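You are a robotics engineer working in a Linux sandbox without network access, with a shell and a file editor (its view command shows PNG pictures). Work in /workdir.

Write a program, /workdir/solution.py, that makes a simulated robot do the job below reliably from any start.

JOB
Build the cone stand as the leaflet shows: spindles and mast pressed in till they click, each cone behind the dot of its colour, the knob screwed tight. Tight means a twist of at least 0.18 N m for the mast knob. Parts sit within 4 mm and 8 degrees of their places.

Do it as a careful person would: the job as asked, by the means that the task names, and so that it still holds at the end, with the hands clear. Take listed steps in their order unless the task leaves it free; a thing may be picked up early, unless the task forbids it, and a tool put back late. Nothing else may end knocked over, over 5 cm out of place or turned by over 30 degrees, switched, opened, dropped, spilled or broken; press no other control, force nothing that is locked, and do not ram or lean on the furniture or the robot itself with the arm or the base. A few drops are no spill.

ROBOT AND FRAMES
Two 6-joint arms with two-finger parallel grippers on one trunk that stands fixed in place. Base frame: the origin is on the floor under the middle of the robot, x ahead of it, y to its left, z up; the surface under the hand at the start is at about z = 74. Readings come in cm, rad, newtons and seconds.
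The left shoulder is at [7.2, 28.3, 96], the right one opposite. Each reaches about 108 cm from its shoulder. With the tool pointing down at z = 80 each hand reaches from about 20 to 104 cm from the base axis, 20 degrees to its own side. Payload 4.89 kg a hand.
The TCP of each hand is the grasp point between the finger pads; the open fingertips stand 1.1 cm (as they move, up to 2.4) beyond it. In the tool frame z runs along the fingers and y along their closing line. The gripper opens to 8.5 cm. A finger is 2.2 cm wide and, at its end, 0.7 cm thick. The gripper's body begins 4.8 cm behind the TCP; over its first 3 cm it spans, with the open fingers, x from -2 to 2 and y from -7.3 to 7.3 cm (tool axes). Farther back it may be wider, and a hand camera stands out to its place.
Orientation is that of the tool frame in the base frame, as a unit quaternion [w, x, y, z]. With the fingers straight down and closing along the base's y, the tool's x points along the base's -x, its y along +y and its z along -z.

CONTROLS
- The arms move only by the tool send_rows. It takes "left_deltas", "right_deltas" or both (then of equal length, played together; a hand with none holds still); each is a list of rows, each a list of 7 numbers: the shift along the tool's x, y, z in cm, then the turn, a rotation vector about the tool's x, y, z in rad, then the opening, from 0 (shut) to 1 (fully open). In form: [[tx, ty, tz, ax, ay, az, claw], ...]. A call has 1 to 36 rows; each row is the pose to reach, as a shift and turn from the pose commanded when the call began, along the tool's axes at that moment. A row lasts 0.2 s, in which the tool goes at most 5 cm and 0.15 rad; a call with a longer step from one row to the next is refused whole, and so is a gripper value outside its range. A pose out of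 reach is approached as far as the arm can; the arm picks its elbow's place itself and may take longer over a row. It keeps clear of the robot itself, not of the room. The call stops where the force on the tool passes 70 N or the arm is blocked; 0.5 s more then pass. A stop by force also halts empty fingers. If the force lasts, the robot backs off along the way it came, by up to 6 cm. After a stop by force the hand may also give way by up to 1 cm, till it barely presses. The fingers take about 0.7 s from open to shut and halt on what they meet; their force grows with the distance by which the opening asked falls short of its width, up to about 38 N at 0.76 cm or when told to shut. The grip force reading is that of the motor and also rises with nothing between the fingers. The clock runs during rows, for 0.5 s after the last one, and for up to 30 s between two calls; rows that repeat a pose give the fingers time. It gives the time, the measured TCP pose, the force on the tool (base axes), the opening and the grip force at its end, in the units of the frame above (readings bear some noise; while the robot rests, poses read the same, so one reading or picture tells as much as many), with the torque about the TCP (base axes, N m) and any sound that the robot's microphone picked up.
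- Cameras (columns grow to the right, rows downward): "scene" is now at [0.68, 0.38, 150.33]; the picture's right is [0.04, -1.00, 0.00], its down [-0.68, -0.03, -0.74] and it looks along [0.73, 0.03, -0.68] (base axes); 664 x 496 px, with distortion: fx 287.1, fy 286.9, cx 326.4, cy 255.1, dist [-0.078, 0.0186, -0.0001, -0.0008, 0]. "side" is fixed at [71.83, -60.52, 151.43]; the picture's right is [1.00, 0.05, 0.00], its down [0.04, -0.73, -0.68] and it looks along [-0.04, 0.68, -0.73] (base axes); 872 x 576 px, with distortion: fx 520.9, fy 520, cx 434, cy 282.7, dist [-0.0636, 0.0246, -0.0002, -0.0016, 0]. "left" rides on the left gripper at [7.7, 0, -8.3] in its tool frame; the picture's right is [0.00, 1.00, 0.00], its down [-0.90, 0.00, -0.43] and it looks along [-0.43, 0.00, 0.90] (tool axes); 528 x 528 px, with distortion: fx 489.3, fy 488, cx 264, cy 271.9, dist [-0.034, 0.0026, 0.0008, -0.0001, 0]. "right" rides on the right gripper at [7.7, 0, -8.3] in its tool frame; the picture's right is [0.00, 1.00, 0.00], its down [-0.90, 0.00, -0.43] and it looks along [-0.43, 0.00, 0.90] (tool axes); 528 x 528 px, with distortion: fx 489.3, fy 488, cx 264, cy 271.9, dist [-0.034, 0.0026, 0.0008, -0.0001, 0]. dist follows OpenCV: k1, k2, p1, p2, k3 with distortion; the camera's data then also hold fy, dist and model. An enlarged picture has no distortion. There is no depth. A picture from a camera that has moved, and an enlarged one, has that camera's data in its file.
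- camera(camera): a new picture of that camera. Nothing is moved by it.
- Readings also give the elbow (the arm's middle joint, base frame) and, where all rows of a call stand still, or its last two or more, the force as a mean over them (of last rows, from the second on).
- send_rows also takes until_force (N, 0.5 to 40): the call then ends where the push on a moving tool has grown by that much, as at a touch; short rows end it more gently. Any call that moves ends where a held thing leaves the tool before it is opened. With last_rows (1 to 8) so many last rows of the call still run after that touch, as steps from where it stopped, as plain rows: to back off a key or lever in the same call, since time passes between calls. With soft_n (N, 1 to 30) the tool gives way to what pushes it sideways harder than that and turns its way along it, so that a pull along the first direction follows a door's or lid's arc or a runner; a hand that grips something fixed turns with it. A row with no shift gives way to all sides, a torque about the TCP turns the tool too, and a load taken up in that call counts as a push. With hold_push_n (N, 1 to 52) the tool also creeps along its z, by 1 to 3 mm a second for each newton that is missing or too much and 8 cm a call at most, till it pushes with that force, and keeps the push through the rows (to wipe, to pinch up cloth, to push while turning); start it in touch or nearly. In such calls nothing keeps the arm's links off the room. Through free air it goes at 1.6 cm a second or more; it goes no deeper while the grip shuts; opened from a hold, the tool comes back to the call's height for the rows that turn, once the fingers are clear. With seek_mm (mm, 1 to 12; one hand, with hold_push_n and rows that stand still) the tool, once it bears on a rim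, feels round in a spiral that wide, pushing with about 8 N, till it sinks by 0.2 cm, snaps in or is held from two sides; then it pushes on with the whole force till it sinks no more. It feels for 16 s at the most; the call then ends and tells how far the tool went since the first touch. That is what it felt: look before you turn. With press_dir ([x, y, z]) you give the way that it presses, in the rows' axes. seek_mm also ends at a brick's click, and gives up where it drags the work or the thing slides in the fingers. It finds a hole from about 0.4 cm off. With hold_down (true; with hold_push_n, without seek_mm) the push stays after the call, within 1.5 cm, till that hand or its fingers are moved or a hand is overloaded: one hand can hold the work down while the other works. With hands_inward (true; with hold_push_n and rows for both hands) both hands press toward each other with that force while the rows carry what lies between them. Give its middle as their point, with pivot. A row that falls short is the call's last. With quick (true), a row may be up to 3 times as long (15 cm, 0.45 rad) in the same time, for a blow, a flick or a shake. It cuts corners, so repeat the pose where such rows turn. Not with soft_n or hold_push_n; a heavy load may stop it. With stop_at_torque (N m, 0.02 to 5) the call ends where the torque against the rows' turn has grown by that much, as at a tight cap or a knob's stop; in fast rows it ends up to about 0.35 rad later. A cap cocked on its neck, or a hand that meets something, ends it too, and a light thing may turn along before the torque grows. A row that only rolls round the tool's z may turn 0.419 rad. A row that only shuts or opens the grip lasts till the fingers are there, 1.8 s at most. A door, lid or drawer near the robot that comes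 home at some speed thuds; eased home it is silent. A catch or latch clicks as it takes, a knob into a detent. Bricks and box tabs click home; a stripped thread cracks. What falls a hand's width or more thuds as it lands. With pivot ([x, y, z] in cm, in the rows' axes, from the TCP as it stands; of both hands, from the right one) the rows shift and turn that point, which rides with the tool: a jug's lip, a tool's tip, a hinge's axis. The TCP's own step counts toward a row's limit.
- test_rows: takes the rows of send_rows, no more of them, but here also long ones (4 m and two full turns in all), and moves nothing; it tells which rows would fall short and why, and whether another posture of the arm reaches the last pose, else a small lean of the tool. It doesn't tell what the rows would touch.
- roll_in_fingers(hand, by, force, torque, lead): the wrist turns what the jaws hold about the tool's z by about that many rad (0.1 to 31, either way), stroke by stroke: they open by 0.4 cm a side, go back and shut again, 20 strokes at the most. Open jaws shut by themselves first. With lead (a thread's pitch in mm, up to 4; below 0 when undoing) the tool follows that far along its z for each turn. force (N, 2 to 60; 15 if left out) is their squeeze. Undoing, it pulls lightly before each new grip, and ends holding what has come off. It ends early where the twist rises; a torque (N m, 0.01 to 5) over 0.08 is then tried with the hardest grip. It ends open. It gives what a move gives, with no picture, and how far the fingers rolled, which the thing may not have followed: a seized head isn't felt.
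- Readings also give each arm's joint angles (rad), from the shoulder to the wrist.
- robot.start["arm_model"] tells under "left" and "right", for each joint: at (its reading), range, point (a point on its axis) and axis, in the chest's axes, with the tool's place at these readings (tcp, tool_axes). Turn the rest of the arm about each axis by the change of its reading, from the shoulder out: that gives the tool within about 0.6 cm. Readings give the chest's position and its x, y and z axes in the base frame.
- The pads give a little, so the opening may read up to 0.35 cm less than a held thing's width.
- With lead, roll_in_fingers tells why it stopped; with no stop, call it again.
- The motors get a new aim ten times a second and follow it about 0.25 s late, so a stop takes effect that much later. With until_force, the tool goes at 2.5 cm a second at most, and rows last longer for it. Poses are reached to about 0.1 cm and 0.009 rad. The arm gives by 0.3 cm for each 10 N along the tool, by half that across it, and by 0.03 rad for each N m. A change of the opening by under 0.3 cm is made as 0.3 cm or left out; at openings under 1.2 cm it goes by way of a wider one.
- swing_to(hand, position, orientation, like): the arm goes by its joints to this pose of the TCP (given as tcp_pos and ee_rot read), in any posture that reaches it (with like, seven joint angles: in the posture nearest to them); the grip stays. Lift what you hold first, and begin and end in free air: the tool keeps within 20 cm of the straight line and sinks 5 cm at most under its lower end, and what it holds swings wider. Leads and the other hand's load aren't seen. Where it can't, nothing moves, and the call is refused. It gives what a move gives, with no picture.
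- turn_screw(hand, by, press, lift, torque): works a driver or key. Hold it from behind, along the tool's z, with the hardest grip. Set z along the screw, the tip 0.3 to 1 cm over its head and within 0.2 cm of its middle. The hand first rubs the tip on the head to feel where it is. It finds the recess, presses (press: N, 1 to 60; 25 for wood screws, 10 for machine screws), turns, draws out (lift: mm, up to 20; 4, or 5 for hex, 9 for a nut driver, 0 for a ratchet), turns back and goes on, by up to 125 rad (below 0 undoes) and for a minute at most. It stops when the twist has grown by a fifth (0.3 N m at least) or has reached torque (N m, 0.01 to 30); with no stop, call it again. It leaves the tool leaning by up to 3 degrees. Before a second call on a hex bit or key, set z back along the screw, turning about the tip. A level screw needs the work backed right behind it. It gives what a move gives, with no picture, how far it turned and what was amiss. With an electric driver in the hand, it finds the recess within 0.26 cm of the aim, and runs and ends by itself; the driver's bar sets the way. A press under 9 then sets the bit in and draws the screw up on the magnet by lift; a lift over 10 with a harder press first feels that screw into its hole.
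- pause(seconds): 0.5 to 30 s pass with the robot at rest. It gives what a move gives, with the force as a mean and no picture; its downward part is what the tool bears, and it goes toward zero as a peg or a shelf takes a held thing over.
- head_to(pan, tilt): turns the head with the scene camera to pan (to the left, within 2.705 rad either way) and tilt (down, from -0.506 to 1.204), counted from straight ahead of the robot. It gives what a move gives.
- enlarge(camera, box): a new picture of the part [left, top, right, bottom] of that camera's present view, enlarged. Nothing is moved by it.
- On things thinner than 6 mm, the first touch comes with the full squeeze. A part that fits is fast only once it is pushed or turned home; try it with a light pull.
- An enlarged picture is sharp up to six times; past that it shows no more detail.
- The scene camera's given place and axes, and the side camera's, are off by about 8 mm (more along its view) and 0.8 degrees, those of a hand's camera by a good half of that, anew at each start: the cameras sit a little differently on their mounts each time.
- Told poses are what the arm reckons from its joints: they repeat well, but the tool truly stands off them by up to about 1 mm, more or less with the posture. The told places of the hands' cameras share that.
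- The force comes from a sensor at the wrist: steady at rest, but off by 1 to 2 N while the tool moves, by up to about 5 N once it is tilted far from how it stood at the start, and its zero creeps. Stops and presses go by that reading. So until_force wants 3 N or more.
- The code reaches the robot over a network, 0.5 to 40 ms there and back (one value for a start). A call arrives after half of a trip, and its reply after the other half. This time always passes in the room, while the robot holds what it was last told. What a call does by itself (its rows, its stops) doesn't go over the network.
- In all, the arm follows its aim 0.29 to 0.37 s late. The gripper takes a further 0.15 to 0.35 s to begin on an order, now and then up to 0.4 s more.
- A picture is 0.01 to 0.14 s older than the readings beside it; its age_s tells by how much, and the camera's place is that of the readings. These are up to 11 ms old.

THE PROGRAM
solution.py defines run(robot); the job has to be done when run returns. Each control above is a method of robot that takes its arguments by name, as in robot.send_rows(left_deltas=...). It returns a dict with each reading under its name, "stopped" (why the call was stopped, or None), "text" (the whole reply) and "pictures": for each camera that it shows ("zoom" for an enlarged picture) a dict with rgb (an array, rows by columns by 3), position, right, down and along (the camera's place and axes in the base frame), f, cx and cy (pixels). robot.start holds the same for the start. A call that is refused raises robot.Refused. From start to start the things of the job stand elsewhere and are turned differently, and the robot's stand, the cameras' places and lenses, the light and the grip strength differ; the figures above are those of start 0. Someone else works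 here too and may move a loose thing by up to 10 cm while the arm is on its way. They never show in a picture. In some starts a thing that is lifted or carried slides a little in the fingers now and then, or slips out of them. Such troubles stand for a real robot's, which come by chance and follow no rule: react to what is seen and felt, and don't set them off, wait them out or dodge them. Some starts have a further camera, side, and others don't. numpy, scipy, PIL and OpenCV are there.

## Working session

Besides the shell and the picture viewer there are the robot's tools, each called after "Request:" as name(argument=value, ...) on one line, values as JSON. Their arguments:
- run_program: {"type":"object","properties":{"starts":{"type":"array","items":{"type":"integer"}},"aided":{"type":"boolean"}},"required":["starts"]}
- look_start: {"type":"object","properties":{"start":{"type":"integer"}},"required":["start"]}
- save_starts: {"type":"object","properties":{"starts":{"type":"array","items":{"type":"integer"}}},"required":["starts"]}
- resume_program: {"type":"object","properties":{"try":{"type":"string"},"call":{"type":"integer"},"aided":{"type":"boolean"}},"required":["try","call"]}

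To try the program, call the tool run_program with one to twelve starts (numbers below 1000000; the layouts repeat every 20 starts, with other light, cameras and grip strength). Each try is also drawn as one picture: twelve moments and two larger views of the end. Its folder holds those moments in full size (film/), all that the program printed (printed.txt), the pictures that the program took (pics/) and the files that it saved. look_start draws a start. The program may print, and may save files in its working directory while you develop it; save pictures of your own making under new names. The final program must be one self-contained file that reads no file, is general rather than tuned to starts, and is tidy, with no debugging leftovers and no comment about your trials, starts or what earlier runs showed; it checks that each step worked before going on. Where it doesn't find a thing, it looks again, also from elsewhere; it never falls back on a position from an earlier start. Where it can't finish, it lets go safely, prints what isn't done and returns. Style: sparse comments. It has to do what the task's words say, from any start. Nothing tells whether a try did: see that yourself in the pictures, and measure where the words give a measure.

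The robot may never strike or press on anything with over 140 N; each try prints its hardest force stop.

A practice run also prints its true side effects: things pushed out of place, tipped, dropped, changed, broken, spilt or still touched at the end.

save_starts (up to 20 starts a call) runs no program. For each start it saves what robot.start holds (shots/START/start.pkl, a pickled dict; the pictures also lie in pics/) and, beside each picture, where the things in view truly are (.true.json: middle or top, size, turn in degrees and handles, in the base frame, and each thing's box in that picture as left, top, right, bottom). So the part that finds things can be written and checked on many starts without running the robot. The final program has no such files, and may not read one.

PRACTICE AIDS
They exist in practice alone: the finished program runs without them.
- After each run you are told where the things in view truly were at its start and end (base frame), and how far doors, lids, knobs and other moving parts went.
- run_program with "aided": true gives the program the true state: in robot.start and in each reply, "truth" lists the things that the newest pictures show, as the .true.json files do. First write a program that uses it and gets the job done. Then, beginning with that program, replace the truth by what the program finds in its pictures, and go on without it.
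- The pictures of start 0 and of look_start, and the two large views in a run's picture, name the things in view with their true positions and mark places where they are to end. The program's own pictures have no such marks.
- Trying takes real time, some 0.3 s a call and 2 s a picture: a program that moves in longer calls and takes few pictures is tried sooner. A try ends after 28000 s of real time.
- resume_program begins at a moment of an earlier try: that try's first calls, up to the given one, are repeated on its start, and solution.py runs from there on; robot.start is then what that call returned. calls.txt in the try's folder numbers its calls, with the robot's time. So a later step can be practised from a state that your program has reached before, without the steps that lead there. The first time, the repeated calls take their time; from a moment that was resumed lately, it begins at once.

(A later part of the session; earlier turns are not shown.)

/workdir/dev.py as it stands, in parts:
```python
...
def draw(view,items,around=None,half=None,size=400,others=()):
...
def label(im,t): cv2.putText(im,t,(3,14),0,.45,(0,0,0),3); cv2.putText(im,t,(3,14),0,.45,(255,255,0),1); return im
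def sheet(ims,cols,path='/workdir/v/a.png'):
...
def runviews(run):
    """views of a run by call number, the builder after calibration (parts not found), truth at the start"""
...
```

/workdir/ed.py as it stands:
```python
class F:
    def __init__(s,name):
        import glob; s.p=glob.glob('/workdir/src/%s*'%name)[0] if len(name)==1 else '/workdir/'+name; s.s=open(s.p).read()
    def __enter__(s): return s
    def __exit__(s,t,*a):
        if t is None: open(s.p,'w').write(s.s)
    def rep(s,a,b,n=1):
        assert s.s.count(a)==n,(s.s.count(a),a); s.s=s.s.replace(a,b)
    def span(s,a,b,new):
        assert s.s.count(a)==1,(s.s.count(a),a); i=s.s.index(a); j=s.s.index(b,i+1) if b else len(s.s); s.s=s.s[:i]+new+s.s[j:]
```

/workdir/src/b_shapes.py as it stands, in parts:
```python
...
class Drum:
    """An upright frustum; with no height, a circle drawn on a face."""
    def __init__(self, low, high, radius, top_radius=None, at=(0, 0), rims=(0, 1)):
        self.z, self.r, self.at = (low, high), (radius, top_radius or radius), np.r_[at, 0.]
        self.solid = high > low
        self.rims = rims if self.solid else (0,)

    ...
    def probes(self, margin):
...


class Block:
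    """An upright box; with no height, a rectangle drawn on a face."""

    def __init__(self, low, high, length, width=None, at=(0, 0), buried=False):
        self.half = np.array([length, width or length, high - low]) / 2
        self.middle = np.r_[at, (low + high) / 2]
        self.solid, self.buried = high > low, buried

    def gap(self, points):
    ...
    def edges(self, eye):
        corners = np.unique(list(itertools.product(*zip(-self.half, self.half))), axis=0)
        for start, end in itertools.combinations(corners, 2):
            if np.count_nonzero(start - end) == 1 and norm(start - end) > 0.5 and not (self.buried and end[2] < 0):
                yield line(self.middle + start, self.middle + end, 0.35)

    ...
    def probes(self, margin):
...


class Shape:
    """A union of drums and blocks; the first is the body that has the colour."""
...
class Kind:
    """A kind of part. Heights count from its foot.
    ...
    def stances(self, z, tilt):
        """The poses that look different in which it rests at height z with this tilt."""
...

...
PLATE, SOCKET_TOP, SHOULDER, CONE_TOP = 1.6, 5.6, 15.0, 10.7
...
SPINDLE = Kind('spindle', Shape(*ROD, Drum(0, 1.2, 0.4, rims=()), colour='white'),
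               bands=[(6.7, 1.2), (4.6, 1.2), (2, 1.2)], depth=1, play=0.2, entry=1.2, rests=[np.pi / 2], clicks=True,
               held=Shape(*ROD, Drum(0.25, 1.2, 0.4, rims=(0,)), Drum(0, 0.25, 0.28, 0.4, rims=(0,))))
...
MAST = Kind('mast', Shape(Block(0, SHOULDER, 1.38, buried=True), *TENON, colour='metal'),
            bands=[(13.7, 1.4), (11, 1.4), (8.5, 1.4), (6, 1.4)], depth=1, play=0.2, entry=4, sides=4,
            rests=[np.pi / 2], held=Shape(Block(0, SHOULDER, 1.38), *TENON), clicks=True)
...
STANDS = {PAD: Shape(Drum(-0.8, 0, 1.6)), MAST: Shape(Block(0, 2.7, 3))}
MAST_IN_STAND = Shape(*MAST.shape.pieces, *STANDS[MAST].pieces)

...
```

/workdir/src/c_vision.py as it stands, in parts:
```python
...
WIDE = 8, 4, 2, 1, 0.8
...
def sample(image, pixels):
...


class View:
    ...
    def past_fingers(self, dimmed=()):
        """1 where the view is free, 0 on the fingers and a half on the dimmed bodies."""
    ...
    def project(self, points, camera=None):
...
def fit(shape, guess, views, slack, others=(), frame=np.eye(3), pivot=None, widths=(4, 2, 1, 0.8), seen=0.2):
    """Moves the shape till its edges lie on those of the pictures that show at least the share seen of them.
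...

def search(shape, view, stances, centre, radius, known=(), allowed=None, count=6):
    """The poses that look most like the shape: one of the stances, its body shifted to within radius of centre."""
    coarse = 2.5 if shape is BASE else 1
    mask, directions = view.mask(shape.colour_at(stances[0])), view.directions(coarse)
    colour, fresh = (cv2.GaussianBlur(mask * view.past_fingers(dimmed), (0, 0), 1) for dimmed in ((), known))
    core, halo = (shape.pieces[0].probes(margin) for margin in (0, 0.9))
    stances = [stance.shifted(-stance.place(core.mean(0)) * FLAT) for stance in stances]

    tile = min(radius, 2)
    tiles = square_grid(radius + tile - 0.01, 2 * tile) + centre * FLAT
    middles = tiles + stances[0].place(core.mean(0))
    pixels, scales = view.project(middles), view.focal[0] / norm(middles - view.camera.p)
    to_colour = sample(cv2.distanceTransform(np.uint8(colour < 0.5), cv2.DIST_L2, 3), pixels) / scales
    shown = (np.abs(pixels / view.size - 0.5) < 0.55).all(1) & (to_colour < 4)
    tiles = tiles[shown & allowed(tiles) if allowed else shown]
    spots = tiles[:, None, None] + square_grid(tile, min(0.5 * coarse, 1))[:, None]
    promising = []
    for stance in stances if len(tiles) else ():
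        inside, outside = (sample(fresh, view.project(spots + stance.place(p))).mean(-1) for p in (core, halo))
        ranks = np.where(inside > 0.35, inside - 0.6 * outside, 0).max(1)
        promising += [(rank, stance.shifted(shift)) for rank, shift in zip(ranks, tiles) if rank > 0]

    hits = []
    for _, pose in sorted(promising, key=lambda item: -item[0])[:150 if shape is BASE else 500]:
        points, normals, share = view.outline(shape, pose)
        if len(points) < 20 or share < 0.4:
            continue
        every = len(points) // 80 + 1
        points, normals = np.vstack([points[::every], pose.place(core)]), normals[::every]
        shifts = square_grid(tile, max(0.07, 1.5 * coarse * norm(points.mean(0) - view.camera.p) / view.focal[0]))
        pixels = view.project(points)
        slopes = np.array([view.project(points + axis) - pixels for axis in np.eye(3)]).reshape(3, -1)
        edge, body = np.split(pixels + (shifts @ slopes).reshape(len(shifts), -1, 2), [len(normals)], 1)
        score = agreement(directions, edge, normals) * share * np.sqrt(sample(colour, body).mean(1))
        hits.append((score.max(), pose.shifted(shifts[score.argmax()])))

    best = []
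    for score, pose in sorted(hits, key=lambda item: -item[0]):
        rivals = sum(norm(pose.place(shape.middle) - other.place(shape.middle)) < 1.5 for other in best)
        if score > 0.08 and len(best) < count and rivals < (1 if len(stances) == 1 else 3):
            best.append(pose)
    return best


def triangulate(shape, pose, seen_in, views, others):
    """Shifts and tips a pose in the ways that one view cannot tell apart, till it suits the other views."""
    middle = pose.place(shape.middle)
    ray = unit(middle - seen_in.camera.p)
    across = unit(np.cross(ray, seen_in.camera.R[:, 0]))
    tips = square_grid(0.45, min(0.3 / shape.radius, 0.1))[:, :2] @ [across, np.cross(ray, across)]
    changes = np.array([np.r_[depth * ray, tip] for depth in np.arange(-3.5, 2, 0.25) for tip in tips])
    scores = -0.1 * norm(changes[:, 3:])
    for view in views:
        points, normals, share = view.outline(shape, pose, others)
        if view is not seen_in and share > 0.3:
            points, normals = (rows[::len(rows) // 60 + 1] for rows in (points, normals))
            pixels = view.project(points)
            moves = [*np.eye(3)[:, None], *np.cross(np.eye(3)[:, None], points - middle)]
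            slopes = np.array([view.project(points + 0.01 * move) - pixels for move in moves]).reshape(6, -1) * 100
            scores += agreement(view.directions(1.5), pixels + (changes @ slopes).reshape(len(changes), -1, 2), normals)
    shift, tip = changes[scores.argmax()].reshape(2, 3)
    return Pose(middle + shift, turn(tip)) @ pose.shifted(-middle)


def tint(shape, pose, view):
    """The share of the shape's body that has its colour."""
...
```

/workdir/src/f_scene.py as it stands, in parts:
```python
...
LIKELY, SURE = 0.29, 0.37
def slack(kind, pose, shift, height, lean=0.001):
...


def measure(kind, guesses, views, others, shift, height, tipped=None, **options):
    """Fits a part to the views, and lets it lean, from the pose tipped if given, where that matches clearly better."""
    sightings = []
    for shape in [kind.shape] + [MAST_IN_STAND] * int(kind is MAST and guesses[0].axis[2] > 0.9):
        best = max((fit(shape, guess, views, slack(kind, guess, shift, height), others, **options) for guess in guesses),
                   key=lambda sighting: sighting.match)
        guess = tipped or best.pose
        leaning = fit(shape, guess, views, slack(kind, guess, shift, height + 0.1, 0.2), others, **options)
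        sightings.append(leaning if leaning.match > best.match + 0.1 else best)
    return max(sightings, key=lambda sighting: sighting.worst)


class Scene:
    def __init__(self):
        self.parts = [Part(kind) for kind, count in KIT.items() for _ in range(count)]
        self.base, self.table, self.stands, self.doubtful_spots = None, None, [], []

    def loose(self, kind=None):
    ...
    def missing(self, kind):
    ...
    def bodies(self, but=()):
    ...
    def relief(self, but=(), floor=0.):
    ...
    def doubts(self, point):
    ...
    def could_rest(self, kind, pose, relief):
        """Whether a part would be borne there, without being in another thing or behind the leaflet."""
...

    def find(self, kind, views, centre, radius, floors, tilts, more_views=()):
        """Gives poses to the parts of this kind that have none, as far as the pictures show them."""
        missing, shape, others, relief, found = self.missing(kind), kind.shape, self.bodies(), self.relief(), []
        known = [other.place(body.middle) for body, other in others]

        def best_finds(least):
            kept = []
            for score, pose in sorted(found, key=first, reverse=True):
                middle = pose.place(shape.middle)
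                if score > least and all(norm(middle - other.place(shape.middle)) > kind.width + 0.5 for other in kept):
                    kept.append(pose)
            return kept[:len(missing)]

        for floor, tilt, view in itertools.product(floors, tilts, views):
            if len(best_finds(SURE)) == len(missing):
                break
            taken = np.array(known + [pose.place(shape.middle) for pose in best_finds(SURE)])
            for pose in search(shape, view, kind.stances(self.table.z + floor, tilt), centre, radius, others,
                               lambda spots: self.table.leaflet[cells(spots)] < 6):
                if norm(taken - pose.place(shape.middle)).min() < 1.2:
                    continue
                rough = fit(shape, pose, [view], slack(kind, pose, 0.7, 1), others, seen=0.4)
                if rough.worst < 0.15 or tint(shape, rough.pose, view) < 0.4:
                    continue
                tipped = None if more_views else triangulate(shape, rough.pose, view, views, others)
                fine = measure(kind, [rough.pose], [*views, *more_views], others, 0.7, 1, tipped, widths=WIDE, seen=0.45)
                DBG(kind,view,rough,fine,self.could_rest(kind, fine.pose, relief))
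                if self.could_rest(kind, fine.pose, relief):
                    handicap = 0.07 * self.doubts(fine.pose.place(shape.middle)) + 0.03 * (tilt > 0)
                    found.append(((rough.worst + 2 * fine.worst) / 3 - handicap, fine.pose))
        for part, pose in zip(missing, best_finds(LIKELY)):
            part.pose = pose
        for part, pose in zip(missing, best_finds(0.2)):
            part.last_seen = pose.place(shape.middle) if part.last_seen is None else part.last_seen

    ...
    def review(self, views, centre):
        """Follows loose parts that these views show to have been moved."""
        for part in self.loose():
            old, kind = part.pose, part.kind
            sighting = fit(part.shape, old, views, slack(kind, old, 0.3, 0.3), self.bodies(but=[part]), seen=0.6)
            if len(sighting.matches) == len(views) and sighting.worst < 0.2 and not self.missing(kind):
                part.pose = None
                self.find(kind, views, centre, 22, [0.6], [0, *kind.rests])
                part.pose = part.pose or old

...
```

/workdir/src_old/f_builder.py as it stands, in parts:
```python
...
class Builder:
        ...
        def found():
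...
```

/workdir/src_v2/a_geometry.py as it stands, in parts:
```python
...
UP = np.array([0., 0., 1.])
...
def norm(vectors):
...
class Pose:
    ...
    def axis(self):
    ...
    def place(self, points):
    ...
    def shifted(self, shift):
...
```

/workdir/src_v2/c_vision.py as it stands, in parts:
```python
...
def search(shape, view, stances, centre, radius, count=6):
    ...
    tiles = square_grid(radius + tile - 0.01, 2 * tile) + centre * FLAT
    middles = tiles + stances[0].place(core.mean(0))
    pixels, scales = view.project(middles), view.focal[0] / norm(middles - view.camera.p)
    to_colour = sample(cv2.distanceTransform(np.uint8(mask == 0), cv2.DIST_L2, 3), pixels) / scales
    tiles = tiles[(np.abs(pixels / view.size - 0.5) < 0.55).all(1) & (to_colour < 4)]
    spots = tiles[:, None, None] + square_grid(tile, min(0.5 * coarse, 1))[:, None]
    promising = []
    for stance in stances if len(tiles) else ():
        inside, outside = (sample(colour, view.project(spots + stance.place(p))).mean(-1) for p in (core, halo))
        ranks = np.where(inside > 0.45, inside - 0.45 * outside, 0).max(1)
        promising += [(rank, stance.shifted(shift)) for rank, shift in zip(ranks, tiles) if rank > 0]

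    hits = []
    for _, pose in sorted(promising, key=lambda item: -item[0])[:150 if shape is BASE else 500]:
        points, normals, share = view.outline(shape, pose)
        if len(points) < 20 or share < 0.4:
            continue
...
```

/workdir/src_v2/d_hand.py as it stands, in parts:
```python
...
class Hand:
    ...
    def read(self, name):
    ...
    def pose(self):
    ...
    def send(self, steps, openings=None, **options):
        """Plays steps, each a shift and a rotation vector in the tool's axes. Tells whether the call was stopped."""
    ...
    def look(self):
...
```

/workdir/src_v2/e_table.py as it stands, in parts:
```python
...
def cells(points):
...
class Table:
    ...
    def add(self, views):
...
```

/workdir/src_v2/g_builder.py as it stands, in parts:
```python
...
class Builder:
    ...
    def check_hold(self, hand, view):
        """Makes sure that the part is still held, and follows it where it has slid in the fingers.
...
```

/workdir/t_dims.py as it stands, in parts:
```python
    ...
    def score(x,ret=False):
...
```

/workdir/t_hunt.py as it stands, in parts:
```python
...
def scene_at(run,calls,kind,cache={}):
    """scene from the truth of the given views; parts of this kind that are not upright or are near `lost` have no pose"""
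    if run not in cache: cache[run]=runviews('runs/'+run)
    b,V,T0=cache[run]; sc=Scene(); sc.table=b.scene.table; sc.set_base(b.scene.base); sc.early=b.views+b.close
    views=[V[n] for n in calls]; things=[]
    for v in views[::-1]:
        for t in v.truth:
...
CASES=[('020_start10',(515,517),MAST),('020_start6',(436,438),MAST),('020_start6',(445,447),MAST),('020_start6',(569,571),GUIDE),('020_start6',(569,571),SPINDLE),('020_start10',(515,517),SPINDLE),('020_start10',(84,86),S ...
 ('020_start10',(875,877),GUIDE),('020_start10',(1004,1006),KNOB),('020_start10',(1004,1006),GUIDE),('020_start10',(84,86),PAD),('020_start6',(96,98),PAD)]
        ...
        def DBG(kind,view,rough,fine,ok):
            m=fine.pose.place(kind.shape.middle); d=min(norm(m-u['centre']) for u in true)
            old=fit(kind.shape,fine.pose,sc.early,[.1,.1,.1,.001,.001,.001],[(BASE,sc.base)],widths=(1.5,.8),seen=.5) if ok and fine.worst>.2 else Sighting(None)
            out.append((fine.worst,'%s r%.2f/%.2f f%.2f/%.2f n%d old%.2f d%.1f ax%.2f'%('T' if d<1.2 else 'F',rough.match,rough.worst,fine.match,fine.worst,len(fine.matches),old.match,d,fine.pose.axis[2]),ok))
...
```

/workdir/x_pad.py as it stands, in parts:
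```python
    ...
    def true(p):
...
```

```bash
cd /workdir && cat > t_ex.py <<'E'
from dev import *
b,V,T=runviews('runs/020_start10'); sc=b.scene; ims=[]
for n,p in ((41,[64.01,35.31,74.5]),(42,[64.01,35.31,74.5]),(167,[72.5,35.3,74.5]),(51,[64.01,35.31,74.5]),(177,[72.5,35.3,74.5])):
    if n not in V: continue
    v=V[n]; s=measure(SPINDLE,[Pose(p)],[v],[],.3,.3,widths=(6,3,1.5,.8)); print(n,s.match,s.worst,tint(SPINDLE.shape,s.pose,v),s.pose.p,v.grain,v.hand.mat_tone)
    px=v.project(s.pose.place(SPINDLE.shape.pieces[0].probes(0))); print((sample(v.tones,px)-v.hand.mat_tone).T.round(2), sample(v.rgb,px).T.round())
    ims.append(label(draw(v,[],np.array(p)+4*UP,7,400),str(n)))
sheet(ims,4)
E
python3 t_ex.py
```

```text
42 0.6667473182948086 0.5779751081747045 0.22222222 [64.068 35.237 74.407] 1.5 [-0.253 -0.149  4.807]
[[ 0.33  0.35  0.38  0.4   0.37  0.36  0.31  0.28  0.33  0.36  0.35  0.35  0.3   0.27  0.32  0.34  0.33  0.3 ]
 [-0.03 -0.03 -0.06 -0.04  0.02  0.01  0.    0.   -0.02  0.01  0.03  0.01  0.09  0.02  0.    0.02  0.06  0.1 ]
 [-0.15 -0.03 -0.11 -0.11  0.11  0.01 -0.21 -0.15 -0.15  0.04  0.16 -0.02  0.14 -0.14 -0.22  0.02  0.15  0.21]] [[105. 123. 116. 116. 141. 127.  96. 100. 105. 130. 147. 122. 136. 101.  96. 126. 141. 148.]
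 [ 97. 111. 101.  99. 125. 113.  90.  97.  97. 116. 132. 110. 130.  99.  89. 114. 130. 140.]
 [ 79.  90.  80.  80. 108.  96.  76.  82.  80. 100. 116.  94. 122.  85.  75.  99. 118. 133.]]
167 0.5961451343412448 0.32290582776322535 0.22661676 [72.54  35.219 74.433] 1.5 [-0.253 -0.149  4.807]
[[ 0.33  0.34  0.37  0.38  0.37  0.36  0.3   0.29  0.33  0.35  0.37  0.35  0.3   0.28  0.3   0.34  0.34  0.3 ]
 [-0.03 -0.05 -0.07 -0.02  0.02  0.   -0.01 -0.01 -0.03  0.01  0.03 -0.    0.11  0.03  0.01  0.01  0.07  0.11]
 [-0.22 -0.13 -0.13 -0.02  0.1  -0.08 -0.27 -0.23 -0.24 -0.03  0.09 -0.09  0.15 -0.18 -0.27 -0.04  0.1   0.21]] [[ 97. 110. 114. 126. 140. 115.  89.  94.  96. 121. 139. 113. 136.  96.  89. 119. 135. 147.]
 [ 89.  99.  99. 109. 123. 102.  85.  89.  88. 109. 123. 101. 129.  93.  84. 108. 123. 139.]
 [ 72.  79.  77.  90. 107.  87.  70.  74.  71.  93. 107.  86. 124.  82.  71.  92. 113. 133.]]
51 0.44213859118937116 0.34460414784579757 0.6788194 [64.068 35.267 74.436] 1.76085 [-0.253 -0.149  4.807]
[[ 0.35  0.36  0.38  0.36  0.37  0.36  0.34  0.34  0.36  0.35  0.34  0.33  0.28  0.31  0.32  0.34  0.33  0.32]
 [ 0.07 -0.   -0.05  0.01  0.05  0.06  0.07  0.02 -0.02  0.06  0.07  0.07  0.14  0.08  0.03  0.06  0.08  0.1 ]
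 [ 0.2   0.01 -0.07  0.02  0.19  0.27  0.19  0.03 -0.02  0.14  0.28  0.32  0.51  0.03 -0.09  0.16  0.31  0.39]] [[151. 128. 120. 128. 153. 165. 150. 128. 124. 144. 164. 171. 198. 122. 109. 144. 167. 179.]
 [136. 114. 105. 114. 136. 147. 136. 116. 110. 129. 149. 157. 191. 115. 102. 131. 154. 167.]
 [125.  97.  83.  97. 121. 134. 125. 101.  91. 117. 137. 144. 189. 106.  89. 120. 143. 158.]]
177 0.4421749528573816 0.33814377619454483 0.7482639 [72.597 35.317 74.352] 1.6979338 [-0.253 -0.149  4.807]
[[ 0.35  0.36  0.37  0.37  0.37  0.35  0.34  0.33  0.34  0.35  0.34  0.33  0.28  0.32  0.32  0.33  0.33  0.32]
 [ 0.06 -0.01 -0.05  0.    0.04  0.06  0.07  0.03 -0.02  0.05  0.06  0.07  0.14  0.09  0.03  0.07  0.08  0.09]
 [ 0.27  0.06  0.01  0.12  0.29  0.37  0.24  0.06 -0.    0.2   0.35  0.35  0.56  0.15 -0.04  0.22  0.32  0.42]] [[163. 136. 131. 144. 172. 183. 156. 131. 125. 153. 178. 175. 206. 140. 117. 153. 171. 186.]
 [147. 121. 115. 127. 152. 165. 143. 120. 113. 138. 161. 161. 201. 130. 108. 140. 157. 173.]
 [134. 101.  92. 108. 135. 149. 131. 105.  93. 124. 147. 148. 199. 122.  95. 128. 145. 163.]]
```

View /workdir/v/a.png

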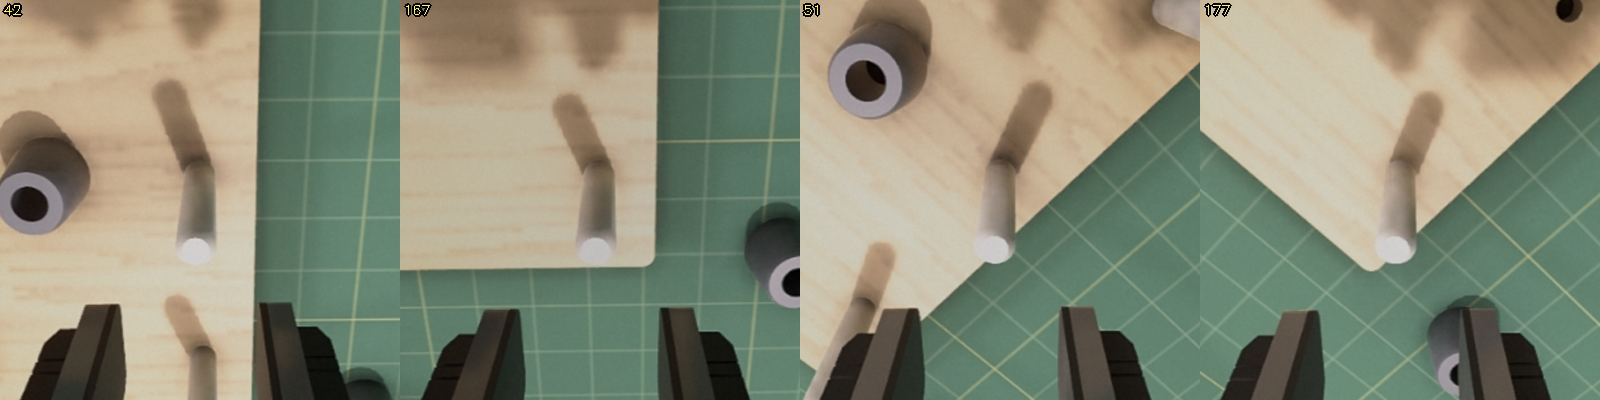

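```bash
cd /workdir && python3 - <<'E'
from ed import F
with F('f') as f:
    f.rep("""        if best.worst < LIKELY - 0.03 or tint(shape, best.pose, views[0]) < 0.25:
""","""        off_colour = tint(shape, best.pose, views[0]) < 0.25 and best.match < 0.5
        if best.worst < LIKELY - 0.03 or best.matches[-1] < 0.2 or off_colour:
""")
    f.rep("if kind is SPINDLE else [0, *kind.rests[:1]]","if kind.clicks else [0, *kind.rests[:1]]")
with F('g') as f:
    f.rep("""        for hand in self.hands:
            with contextlib.suppress(Trouble):
                if hand.load:
                    self.check_hold(hand, hand.look())
""","""        for hand in self.hands:
            if norm(hand.pose.p - hand.home.p) < 1 and not hand.load:
                continue
            with contextlib.suppress(Trouble):
                if hand.load:
                    hand.send(np.zeros((3, 6)))
                    self.check_hold(hand, hand.look())
""")
    f.rep("""            scene.table.add(views)
""","""            scene.table.add(views)
            if spot is near:
                scene.review(views, near)
""")
    f.rep("""            if spot is near:
                scene.review(views, near)
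            if len(scene.missing(kind)) < lacking""","""            if len(scene.missing(kind)) < lacking""")
E
time python3 t_hunt.py 0 1 2 5
```

```text
0 020_start10 mast tilt [90] [None] 12s
       T r0.58/0.19 f0.51/0.18 n2 old0.00 d0.3 ax-0.00  |  F r0.37/0.26 f0.38/0.28 n1 old0.11 d20.3 ax1.00  F r0.20/0.16 f0.22/0.20 n1 old0.06 d16.4 ax1.00
1 020_start6 mast tilt [90] [19.03] 7s
       |  F r0.60/0.58 f0.58/0.45 n2 old0.30 d19.0 ax-0.05  F r0.60/0.58 f0.56/0.43 n2 old0.30 d17.5 ax-0.02
2 020_start6 mast tilt [90] [None] 13s
       |  F r0.18/0.16 f0.12/0.11 n2 old0.00 d19.0 ax1.00  F r0.20/0.17 f0.12/0.10 n2 old0.00 d17.6 ax1.00
5 020_start10 spindle tilt [108] [15.94] 4s
       |  F r0.58/0.56 f0.53/0.39 n2 old0.32 d15.9 ax-0.00  F r0.46/0.43 f0.33/0.24 n2 old0.22 d17.2 ax-0.00
real	0m41.038s
user	0m40.418s
sys	0m1.199s
```

View /workdir/v/a.png

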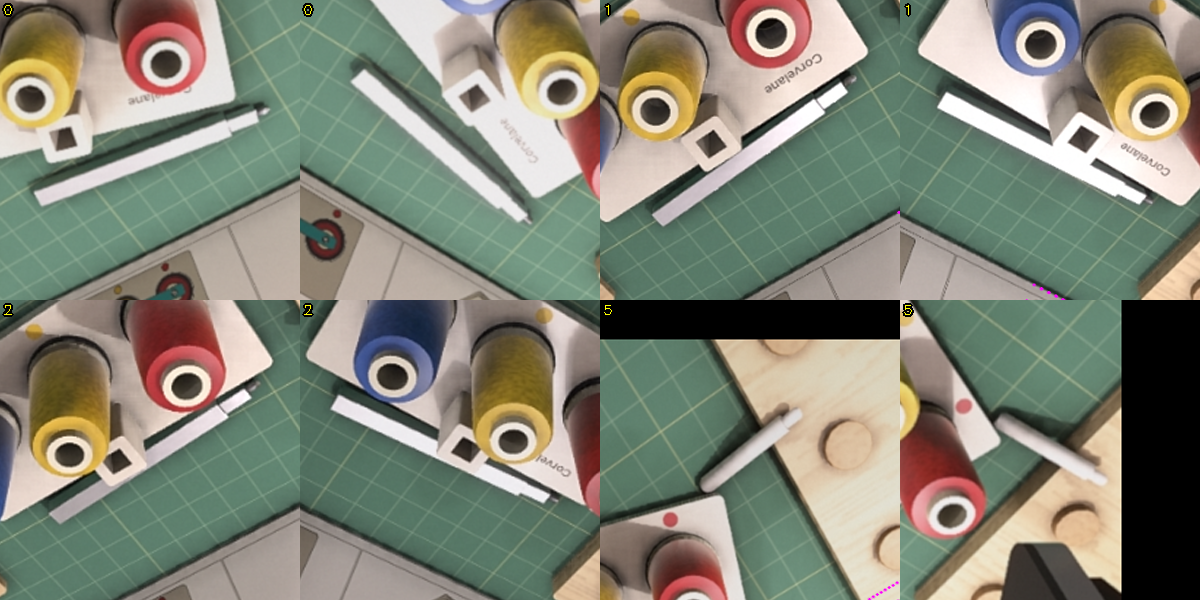

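```bash
cd /workdir && cat > t_why.py <<'E'
from t_hunt import *
import dev,inspect
src=open('/workdir/src/c_vision.py').read(); a=src.index('def search('); src=src[a:src.index('def triangulate')]
src=src.replace("    best = []\n","    H[:]=[promising,hits]\n    best = []\n"); dev.H=H=[]; exec(src,dev.__dict__)
for k in map(int,sys.argv[1:]):
    run,calls,kind=CASES[k]; sc,views,true=scene_at(run,calls,kind); c=np.array(true[0]['centre']); sh=kind.shape
    print(k,true[0])
    for v in views:
        best=dev.search(sh,v,kind.stances(sc.table.z+.6,kind.rests[0]),c+[3,2,0],22,sc.bodies(),lambda s: sc.table.leaflet[cells(s)]<6)
        pr=sorted(H[0],key=lambda i:-i[0]); hits=sorted(H[1],key=lambda i:-i[0])
        print(' promising',len(pr),[(i,round(r,2)) for i,(r,p) in enumerate(pr) if norm(p.place(sh.middle)-c)<3.2][:3],'cut',round(pr[min(499,len(pr)-1)][0],2))
        print(' hits',[(i,round(r,2),round(norm(p.place(sh.middle)-c),1)) for i,(r,p) in enumerate(hits) if norm(p.place(sh.middle)-c)<2][:4],'top',[(round(r,2),round(norm(p.place(sh.middle)-c),1)) for r,p in hits[:5]])
        for p in best:
            r=fit(sh,p,[v],slack(kind,p,.7,1),sc.bodies(),seen=.4); print('    d%.1f %.2f/%.2f tint%.2f'%(norm(r.pose.place(sh.middle)-c),r.match,r.worst,tint(sh,r.pose,v)),end='')
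        print()
E
python3 t_why.py 0 1 2 5 2>&1 | sed 's/np.float[0-9]*//g'
```

```text
0 {'name': 'square mast', 'centre': [74.0, 1.8, 74.7], 'size': [1.4, 1.4, 18.1], 'yaw': -11.0, 'tilt': 90, 'foot_top_z': [74.0, 75.4]}
 promising 9052 [(26, (0.83)), (27, (0.83)), (35, (0.82))] cut 0.68
 hits [(63, (0.21), (0.7)), (109, (0.16), (0.7)), (111, (0.16), (0.8)), (139, (0.13), (0.8))] top [((0.4), (2.3)), ((0.38), (3.3)), ((0.36), (11.9)), ((0.35), (2.2)), ((0.35), (3.9))]
    d2.1 0.46/0.24 tint0.88    d3.8 0.47/0.11 tint0.88    d12.1 0.34/0.10 tint1.00    d2.1 0.46/0.24 tint0.88    d3.9 0.40/0.24 tint0.88    d17.0 0.28/0.21 tint0.95
 promising 8172 [(6, (0.87)), (7, (0.87)), (8, (0.87))] cut 0.64
 hits [(4, (0.41), (0.7)), (10, (0.37), (0.7)), (33, (0.29), (1.0)), (42, (0.27), (0.9))] top [((0.43), (11.8)), ((0.41), (11.9)), ((0.41), (12.5)), ((0.41), (2.8)), ((0.41), (0.7))]
    d11.4 0.26/0.07 tint1.00    d11.9 0.28/0.06 tint1.00    d12.0 0.20/0.11 tint0.92    d3.0 0.42/0.22 tint1.00    d0.2 0.58/0.19 tint1.00    d12.0 0.27/0.09 tint0.92
1 {'name': 'square mast', 'centre': [85.5, -2.8, 74.7], 'size': [1.4, 1.4, 18.1], 'yaw': 42.0, 'tilt': 90, 'foot_top_z': [74.0, 75.4]}
 promising 6526 [(0, (0.85)), (1, (0.85)), (2, (0.85))] cut 0.59
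 hits [(11, (0.33), (0.7)), (23, (0.3), (0.6)), (47, (0.28), (0.7)), (49, (0.27), (0.6))] top [((0.39), (15.9)), ((0.37), (15.7)), ((0.37), (15.6)), ((0.36), (18.1)), ((0.35), (13.0))]
    d15.2 0.28/0.09 tint1.00    d15.2 0.23/0.19 tint0.89    d15.0 0.27/0.23 tint0.83    d18.2 0.60/0.58 tint1.00    d12.9 0.32/0.08 tint1.00    d18.9 0.60/0.58 tint1.00
 promising 6896 [(10, (0.8)), (11, (0.8)), (12, (0.79))] cut 0.59
 hits [(9, (0.37), (0.7)), (14, (0.34), (0.6)), (21, (0.32), (0.9)), (53, (0.26), (1.3))] top [((0.45), (12.9)), ((0.44), (12.6)), ((0.42), (17.0)), ((0.41), (17.7)), ((0.41), (12.5))]
    d12.9 0.30/0.07 tint1.00    d12.7 0.30/0.07 tint1.00    d16.3 0.29/0.13 tint0.98    d17.5 0.31/0.25 tint1.00    d12.2 0.26/0.07 tint1.00    d16.1 0.27/0.11 tint0.95
2 {'name': 'square mast', 'centre': [85.5, -2.8, 74.7], 'size': [1.4, 1.4, 18.1], 'yaw': 42.0, 'tilt': 90, 'foot_top_z': [74.0, 75.4]}
 promising 6646 [(16, (0.72)), (17, (0.72)), (24, (0.71))] cut 0.58
 hits [(74, (0.22), (0.7)), (101, (0.19), (0.7)), (176, (0.15), (0.9)), (180, (0.15), (1.3))] top [((0.37), (15.5)), ((0.36), (15.4)), ((0.36), (15.7)), ((0.36), (16.0)), ((0.34), (13.6))]
    d15.2 0.25/0.15 tint0.85    d15.1 0.27/0.20 tint0.84    d15.3 0.30/0.08 tint1.00    d13.6 0.28/0.01 tint0.93    d12.3 0.00/0.00 tint1.00    d13.1 0.21/0.00 tint0.87
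 promising 6760 [(12, (0.75)), (13, (0.75)), (14, (0.74))] cut 0.58
 hits [(17, (0.29), (0.6)), (57, (0.23), (0.6)), (69, (0.21), (0.8)), (76, (0.2), (1.1))] top [((0.46), (12.8)), ((0.45), (12.7)), ((0.45), (12.4)), ((0.41), (13.0)), ((0.41), (12.3))]
    d12.9 0.30/0.08 tint1.00    d12.8 0.34/0.09 tint1.00    d12.2 0.32/0.09 tint1.00    d12.5 0.25/0.24 tint0.84    d12.6 0.35/0.34 tint0.96    d12.1 0.26/0.26 tint0.87
5 {'name': 'spindle', 'centre': [60.7, 16.0, 75.8], 'size': [1.2, 1.2, 8.2], 'yaw': -178.0, 'tilt': 108, 'foot_top_z': [73.7, 77.8]}
 promising 3273 [(0, (0.85)), (1, (0.85)), (2, (0.84))] cut 0.59
 hits [(0, (0.41), (0.6)), (1, (0.41), (1.4)), (3, (0.39), (0.6)), (5, (0.38), (1.4))] top [((0.41), (0.6)), ((0.41), (1.4)), ((0.4), (16.5)), ((0.39), (0.6)), ((0.39), (16.8))]
    d1.3 0.60/0.26 tint1.00    d1.4 0.58/0.22 tint1.00    d16.4 0.58/0.56 tint1.00    d1.3 0.60/0.26 tint1.00    d16.7 0.46/0.43 tint0.89    d16.7 0.45/0.41 tint0.90
 promising 2434 [(0, (0.83)), (1, (0.83)), (2, (0.82))] cut 0.51
 hits [(36, (0.25), (0.8)), (42, (0.24), (0.8)), (47, (0.23), (1.1)), (53, (0.22), (1.0))] top [((0.51), (22.8)), ((0.41), (22.7)), ((0.38), (23.0)), ((0.36), (23.7)), ((0.36), (16.1))]
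    d22.7 0.46/0.21 tint1.00    d22.7 0.47/0.21 tint1.00    d22.7 0.46/0.22 tint1.00    d16.1 0.00/0.00 tint1.00    d24.8 0.40/0.00 tint0.78    d23.3 0.43/0.00 tint0.77
```

```bash
cd /workdir && python3 - <<'E'
from ed import F
with F('b') as f:
    f.rep("at=(0, 0), buried=False):","at=(0, 0)):")
    f.rep("        self.solid, self.buried = high > low, buried\n","        self.solid = high > low\n")
    f.rep(" > 0.5 and not (self.buried and end[2] < 0):"," > 0.5:")
    f.span("TENON = ","GUIDE = ","""MAST = Kind('mast', Shape(Block(0, SHOULDER, 1.38), Block(SHOULDER, 17.05, 0.98), Drum(17.05, 17.9, 0.28, rims=()),
                          Drum(17.9, 18.1, 0.28, 0.21, rims=(1,)), colour='metal'),
            bands=[(13.7, 1.4), (11, 1.4), (8.5, 1.4), (6, 1.4)], depth=1, play=0.2, entry=4, sides=4,
            rests=[np.pi / 2], clicks=True)
""")
    f.rep("MAST_IN_STAND = Shape(*MAST.shape.pieces, *STANDS[MAST].pieces)","MAST_IN_STAND = Shape(*MAST.shape.pieces, *STANDS[MAST].pieces, colour='metal')")
with F('c') as f:
    f.rep("allowed=None, count=6):","barred=None, count=6):")
    f.rep("""    colour, fresh = (cv2.GaussianBlur(mask * view.past_fingers(dimmed), (0, 0), 1) for dimmed in ((), known))
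""","""    colour = cv2.GaussianBlur(mask * view.past_fingers(known), (0, 0), 1)
""")
    f.rep("tiles = tiles[shown & allowed(tiles) if allowed else shown]","tiles = tiles[shown & (barred[cells(tiles)] < 6) if barred is not None else shown]")
    f.rep("sample(fresh, view","sample(colour, view")
    f.rep("""        hits.append((score.max(), pose.shifted(shifts[score.argmax()])))
""","""        if barred is not None:
            score *= barred[cells(pose.place(shape.middle) + shifts)] == 0
        hits.append((score.max(), pose.shifted(shifts[score.argmax()])))
""")
with F('f') as f:
    f.rep("""        missing, shape, others, relief, found = self.missing(kind), kind.shape, self.bodies(), self.relief(), []
""","""        missing, shape, others, relief, found = self.missing(kind), kind.shape, self.bodies(), self.relief(), []
""")
    f.rep("""            for pose in search(shape, view, kind.stances(self.table.z + floor, tilt), centre, radius, others,
                               lambda spots: self.table.leaflet[cells(spots)] < 6):
""","""            stances, look = kind.stances(self.table.z + floor, tilt), MAST_IN_STAND if (kind, tilt) == (MAST, 0) else shape
            for pose in search(look, view, stances, centre, radius, others, self.table.leaflet):
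""")
    f.rep("rough = fit(shape, pose,","rough = fit(look, pose,")
E
sed -i 's/lambda s: sc.table.leaflet\[cells(s)\]<6/sc.table.leaflet/' t_why.py; python3 t_why.py 0 1 2 5 2>&1 | sed 's/np.float[0-9]*//g' & python3 t_hunt.py 0 1 2 5 > /tmp/o1; wait; cat /tmp/o1
```

```text
0 {'name': 'square mast', 'centre': [74.0, 1.8, 74.7], 'size': [1.4, 1.4, 18.1], 'yaw': -11.0, 'tilt': 90, 'foot_top_z': [74.0, 75.4]}
 promising 9052 [(26, (0.83)), (27, (0.83)), (35, (0.82))] cut 0.68
 hits [(6, (0.29), (1.2)), (7, (0.27), (1.2)), (12, (0.24), (1.2)), (15, (0.24), (1.3))] top [((0.33), (17.2)), ((0.32), (17.0)), ((0.31), (16.9)), ((0.31), (17.2)), ((0.3), (16.9))]
    d17.2 0.28/0.20 tint0.94    d17.1 0.29/0.22 tint0.96    d17.1 0.29/0.22 tint0.96    d3.9 0.38/0.22 tint0.87    d1.2 0.44/0.19 tint0.88    d1.2 0.44/0.19 tint0.88
 promising 8172 [(6, (0.87)), (7, (0.87)), (8, (0.87))] cut 0.64
 hits [(0, (0.42), (0.7)), (1, (0.35), (0.7)), (3, (0.31), (0.9)), (16, (0.24), (0.7))] top [((0.42), (0.7)), ((0.35), (0.7)), ((0.33), (12.6)), ((0.31), (0.9)), ((0.3), (11.4))]
    d0.1 0.55/0.25 tint1.00    d0.1 0.55/0.24 tint1.00    d12.0 0.19/0.10 tint0.92    d0.2 0.53/0.24 tint1.00    d11.3 0.28/0.04 tint0.85    d12.4 0.26/0.11 tint0.92
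1 {'name': 'square mast', 'centre': [85.5, -2.8, 74.7], 'size': [1.4, 1.4, 18.1], 'yaw': 42.0, 'tilt': 90, 'foot_top_z': [74.0, 75.4]}
 promising 6526 [(0, (0.85)), (1, (0.85)), (2, (0.85))] cut 0.59
 hits [(0, (0.32), (0.7)), (2, (0.31), (0.7)), (3, (0.29), (0.7)), (4, (0.27), (0.7))] top [((0.32), (0.7)), ((0.31), (15.3)), ((0.31), (0.7)), ((0.29), (0.7)), ((0.27), (0.7))]
    d0.1 0.55/0.30 tint0.88    d14.9 0.25/0.19 tint0.77    d1.4 0.45/0.40 tint0.95    d1.4 0.45/0.39 tint0.94    d15.5 0.24/0.00 tint0.69    d5.8 0.16/0.11 tint0.81
 promising 6796 [(10, (0.8)), (11, (0.8)), (12, (0.79))] cut 0.59
 hits [(0, (0.42), (0.6)), (2, (0.37), (0.6)), (6, (0.27), (0.7)), (9, (0.25), (0.7))] top [((0.42), (0.6)), ((0.37), (12.7)), ((0.37), (0.6)), ((0.37), (12.6)), ((0.37), (12.7))]
    d0.1 0.54/0.21 tint1.00    d12.8 0.28/0.06 tint1.00    d0.1 0.55/0.23 tint1.00    d12.2 0.25/0.06 tint1.00    d12.8 0.28/0.06 tint1.00    d0.1 0.55/0.21 tint1.00
2 {'name': 'square mast', 'centre': [85.5, -2.8, 74.7], 'size': [1.4, 1.4, 18.1], 'yaw': 42.0, 'tilt': 90, 'foot_top_z': [74.0, 75.4]}
 promising 6618 [(16, (0.72)), (17, (0.72)), (24, (0.71))] cut 0.58
 hits [(24, (0.19), (0.7)), (31, (0.19), (0.7)), (66, (0.15), (0.8)), (80, (0.14), (1.2))] top [((0.31), (15.4)), ((0.29), (15.2)), ((0.27), (15.0)), ((0.26), (16.5)), ((0.26), (17.7))]
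    d15.0 0.25/0.17 tint0.83    d15.0 0.23/0.12 tint0.83    d14.9 0.24/0.17 tint0.71    d16.2 0.29/0.10 tint0.65    d17.9 0.20/0.14 tint0.92    d17.8 0.20/0.14 tint0.94
 promising 6760 [(12, (0.75)), (13, (0.75)), (14, (0.74))] cut 0.58
 hits [(4, (0.35), (0.6)), (6, (0.27), (0.6)), (29, (0.18), (0.6)), (30, (0.18), (0.8))] top [((0.41), (12.4)), ((0.39), (12.5)), ((0.39), (12.7)), ((0.37), (12.3)), ((0.35), (0.6))]
    d12.3 0.30/0.08 tint1.00    d12.7 0.27/0.07 tint1.00    d12.8 0.28/0.07 tint1.00    d0.1 0.59/0.26 tint0.88    d12.5 0.23/0.08 tint0.88    d0.1 0.59/0.28 tint0.88
5 {'name': 'spindle', 'centre': [60.7, 16.0, 75.8], 'size': [1.2, 1.2, 8.2], 'yaw': -178.0, 'tilt': 108, 'foot_top_z': [73.7, 77.8]}
 promising 3273 [(0, (0.85)), (1, (0.85)), (2, (0.84))] cut 0.59
 hits [(0, (0.41), (0.6)), (1, (0.41), (1.4)), (3, (0.39), (0.6)), (5, (0.38), (1.4))] top [((0.41), (0.6)), ((0.41), (1.4)), ((0.4), (16.5)), ((0.39), (0.6)), ((0.39), (16.8))]
    d1.3 0.60/0.26 tint1.00    d1.4 0.58/0.22 tint1.00    d16.4 0.58/0.56 tint1.00    d1.3 0.60/0.26 tint1.00    d16.7 0.46/0.43 tint0.89    d16.7 0.45/0.41 tint0.90
 promising 2434 [(0, (0.83)), (1, (0.83)), (2, (0.82))] cut 0.51
 hits [(17, (0.25), (0.8)), (20, (0.24), (0.8)), (23, (0.23), (1.1)), (27, (0.22), (1.0))] top [((0.51), (22.8)), ((0.41), (22.7)), ((0.38), (23.0)), ((0.36), (23.7)), ((0.35), (24.9))]
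    d22.7 0.46/0.21 tint1.00    d22.7 0.47/0.21 tint1.00    d22.7 0.46/0.22 tint1.00    d24.7 0.40/0.00 tint0.77    d23.2 0.41/0.00 tint0.77    d23.3 0.42/0.00 tint0.73
0 020_start10 mast tilt [90] [None] 23s
       T r0.55/0.25 f0.50/0.22 n2 old0.11 d0.2 ax-0.00  |  F r0.30/0.20 f0.38/0.25 n1 old0.11 d20.3 ax1.00  F r0.18/0.15 f0.21/0.17 n1 old0.00 d24.3 ax1.00
1 020_start6 mast tilt [90] [None] 19s
       T r0.55/0.21 f0.55/0.27 n2 old0.17 d0.1 ax0.00  |  F r0.22/0.19 f0.31/0.27 n1 old0.06 d21.2 ax1.00  F r0.45/0.40 f0.37/0.15 n2 old0.00 d2.1 ax0.00
2 020_start6 mast tilt [90] [None] 11s
       T r0.59/0.26 f0.53/0.27 n2 old0.17 d0.1 ax-0.00  |  F r0.23/0.21 f0.18/0.14 n2 old0.00 d19.3 ax1.00  F r0.21/0.18 f0.14/0.11 n2 old0.00 d18.6 ax1.00
5 020_start10 spindle tilt [108] [15.94] 4s
       |  F r0.58/0.56 f0.53/0.39 n2 old0.32 d15.9 ax-0.00  F r0.46/0.43 f0.33/0.24 n2 old0.22 d17.2 ax-0.00
```

```bash
cd /workdir && python3 - <<'E'
from ed import F
with F('f') as f:
    f.rep("""def measure(kind""","""def quality(kind, sighting):
    \"\"\"How surely a sighting is the part. The ends of a lying rod show little, so its sides count too.\"\"\"
    lying_rod = kind.clicks and sighting.pose.axis[2] < 0.9
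    return (sighting.match + sighting.worst) / 2 - 0.04 if lying_rod else sighting.worst


def measure(kind""")
    f.rep("""        self.base, self.table, self.stands, self.doubtful_spots = None, None, [], []
""","""        self.base, self.table, self.stands, self.doubtful_spots, self.first_views = None, None, [], [], []
""")
    f.rep("""                if self.could_rest(kind, fine.pose, relief):
                    handicap = 0.07 * self.doubts(fine.pose.place(shape.middle)) + 0.03 * (tilt > 0)
                    found.append(((rough.worst + 2 * fine.worst) / 3 - handicap, fine.pose))
""","""                if self.could_rest(kind, fine.pose, relief):
                    handicap = self.handicap(kind, fine) + 0.03 * (tilt > 0)
                    found.append(((quality(kind, rough) + 2 * quality(kind, fine)) / 3 - handicap, fine.pose))
""")
    f.rep("if rough.worst < 0.15 or","if quality(kind, rough) < 0.15 or")
    f.rep("""    def find(self, kind""","""    def handicap(self, kind, sighting):
        \"\"\"Counts against a find that one view alone shows, that has misled before, or whose edges were always there.\"\"\"
        pose, handicap = sighting.pose, 0.05 * (len(sighting.matches) < 2)
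        if kind.clicks and pose.axis[2] < 0.9:
            old = fit(kind.shape, pose, self.first_views, slack(kind, pose, 0.1, 0.1), widths=(1.5, 0.8), seen=0.5)
            handicap += max(old.match - 0.18, 0)
        return handicap + 0.07 * self.doubts(pose.place(kind.shape.middle))

    def find(self, kind""")
    f.rep("if best.worst < LIKELY - 0.03 or best","if quality(part.kind, best) < LIKELY - 0.03 or best")
    f.rep("and sighting.worst < 0.2 and not","and quality(kind, sighting) < 0.2 and not")
with F('t_hunt.py') as f:
    f.rep("sc.early=b.views+b.close","sc.first_views=b.views+b.close")
    f.span("            old=fit(","        dev.DBG","""            sco=(quality(kind,rough)+2*quality(kind,fine))/3-sc.handicap(kind,fine)
            out.append((sco,'%s s%.2f r%.2f/%.2f f%.2f/%.2f n%d d%.1f ax%.2f'%('T' if d<1.9 else 'F',sco,rough.match,rough.worst,fine.match,fine.worst,len(fine.matches),d,fine.pose.axis[2]),ok))
""")
E
OUT=b python3 t_hunt.py 0 1 2 3 8 > /tmp/o1 & python3 t_hunt.py 4 5 6 7 9 10 11 12; wait; cat /tmp/o1
```

```text
4 020_start6 spindle tilt [90] [15.31] 7s
       T s0.38 r0.54/0.31 f0.51/0.33 n2 d0.1 ax-0.00  |  F s0.40 r0.64/0.46 f0.54/0.23 n2 d15.3 ax-0.00  F s0.27 r0.50/0.33 f0.28/0.25 n2 d4.8 ax1.00
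5 020_start10 spindle tilt [108] [1.79] 8s
       T s0.36 r0.58/0.22 f0.57/0.23 n2 d1.8 ax0.00  |  F s0.31 r0.58/0.56 f0.53/0.39 n2 d15.9 ax-0.00  F s0.29 r0.46/0.22 f0.47/0.18 n2 d22.8 ax-0.00
6 020_start10 spindle tilt [110] [None] 8s
       T s0.27 r0.42/0.27 f0.34/0.26 n2 d1.3 ax-0.00  |  F s0.20 r0.44/0.26 f0.45/0.27 n1 d27.2 ax-0.00  F s0.19 r0.36/0.14 f0.31/0.14 n2 d2.1 ax0.00
7 020_start6 spindle tilt [90] [None] 6s
       |  F s0.22 r0.34/0.24 f0.30/0.21 n2 d19.1 ax0.99  F s0.22 r0.38/0.28 f0.25/0.18 n2 d15.3 ax1.00
9 020_start10 knob tilt [34] [0.18] 3s
       T s0.36 r0.40/0.27 f0.46/0.41 n2 d0.2 ax0.82  |
10 020_start10 thread guide tilt [35] [None] 14s
       |
11 020_start10 felt pad tilt [147] [0.17] 0s
       T s0.39 r0.31/0.25 f0.50/0.45 n2 d0.2 ax0.85  |
12 020_start6 felt pad tilt [177] [0.22] 0s
       T s0.35 r0.46/0.38 f0.43/0.34 n2 d0.2 ax1.00  |
0 020_start10 mast tilt [90] [0.25] 19s
       T s0.33 r0.55/0.25 f0.50/0.22 n2 d0.2 ax-0.00  |  F s0.21 r0.38/0.22 f0.34/0.10 n2 d3.8 ax-0.00  F s0.18 r0.30/0.20 f0.38/0.25 n1 d20.3 ax1.00
1 020_start6 mast tilt [90] [0.1] 17s
       T s0.37 r0.55/0.30 f0.55/0.27 n2 d0.1 ax0.00  |  F s0.27 r0.45/0.40 f0.37/0.15 n2 d2.1 ax0.00  F s0.27 r0.45/0.39 f0.37/0.15 n2 d2.1 ax0.00
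2 020_start6 mast tilt [90] [0.11] 14s
       T s0.37 r0.59/0.28 f0.53/0.27 n2 d0.1 ax0.00  |  F s0.17 r0.23/0.21 f0.18/0.14 n2 d19.3 ax1.00  F s0.13 r0.21/0.18 f0.14/0.11 n2 d18.6 ax1.00
3 020_start6 thread guide tilt [5] [0.09] 2s
       T s0.42 r0.48/0.41 f0.49/0.42 n2 d0.1 ax1.00  |
8 020_start10 thread guide tilt [35] [None] 14s
       |  F s0.14 r0.17/0.16 f0.16/0.13 n2 d10.1 ax1.00  F s0.13 r0.21/0.15 f0.16/0.12 n2 d7.4 ax-0.98
```

```bash
cd /workdir && cat > t_x.py <<'E'
from t_hunt import *
import dev
ims=[]
for k in 4,5,6:
    run,calls,kind=CASES[k]; sc,views,true=scene_at(run,calls,kind); c=np.array(true[0]['centre']); sh=kind.shape; got=[]
    def DBG(kind,view,rough,fine,ok):
        m=rough.pose.place(sh.middle); got.append((quality(kind,rough)+2*quality(kind,fine),fine.pose))
        if norm(m-c)<2.2 and k>4:
            tp=triangulate(sh,rough.pose,view,views,sc.bodies()); le=fit(sh,tp,views,slack(kind,tp,.7,1.1,.2),sc.bodies(),widths=WIDE,seen=.45)
            print(k,'tip d%.1f'%norm(tp.place(sh.middle)-c),tp.axis,'lean %.2f/%.2f d%.1f'%(le.match,le.worst,norm(le.pose.place(sh.middle)-c)),le.pose.axis,'flat %.2f/%.2f'%(fine.match,fine.worst))
    dev.DBG=DBG; sc.find(kind,views,c+[3,2,0],22,[.6],[0,*kind.rests])
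    po=max(got,key=first)[1]
    ims+=[label(draw(v,[(sh,po)],po.place(sh.middle),8,400),str(k)) for v in views]
sheet(ims,4)
E
python3 t_x.py
```

```text
5 tip d1.7 [ 0.155 -0.841 -0.518] lean 0.58/0.33 d0.5 [ 0.145 -0.903 -0.405] flat 0.56/0.21
5 tip d1.7 [-0.156  0.841  0.518] lean 0.54/0.21 d1.2 [-0.148  0.893  0.426] flat 0.57/0.23
5 tip d1.7 [ 0.156 -0.841 -0.518] lean 0.58/0.33 d0.5 [ 0.145 -0.903 -0.405] flat 0.56/0.21
6 tip d1.2 [-0.02  -0.996  0.087] lean 0.34/0.25 d1.3 [-0.037 -0.999  0.007] flat 0.35/0.26
6 tip d1.3 [-0.022 -0.996  0.088] lean 0.34/0.26 d1.3 [-0.038 -0.999  0.005] flat 0.34/0.26
6 tip d2.0 [-0.032  0.993 -0.113] lean 0.31/0.13 d2.1 [0.01  1.    0.024] flat 0.31/0.14
6 tip d2.0 [-0.012  0.986 -0.168] lean 0.36/0.21 d2.9 [ 0.132  0.932 -0.337] flat 0.32/0.14
```

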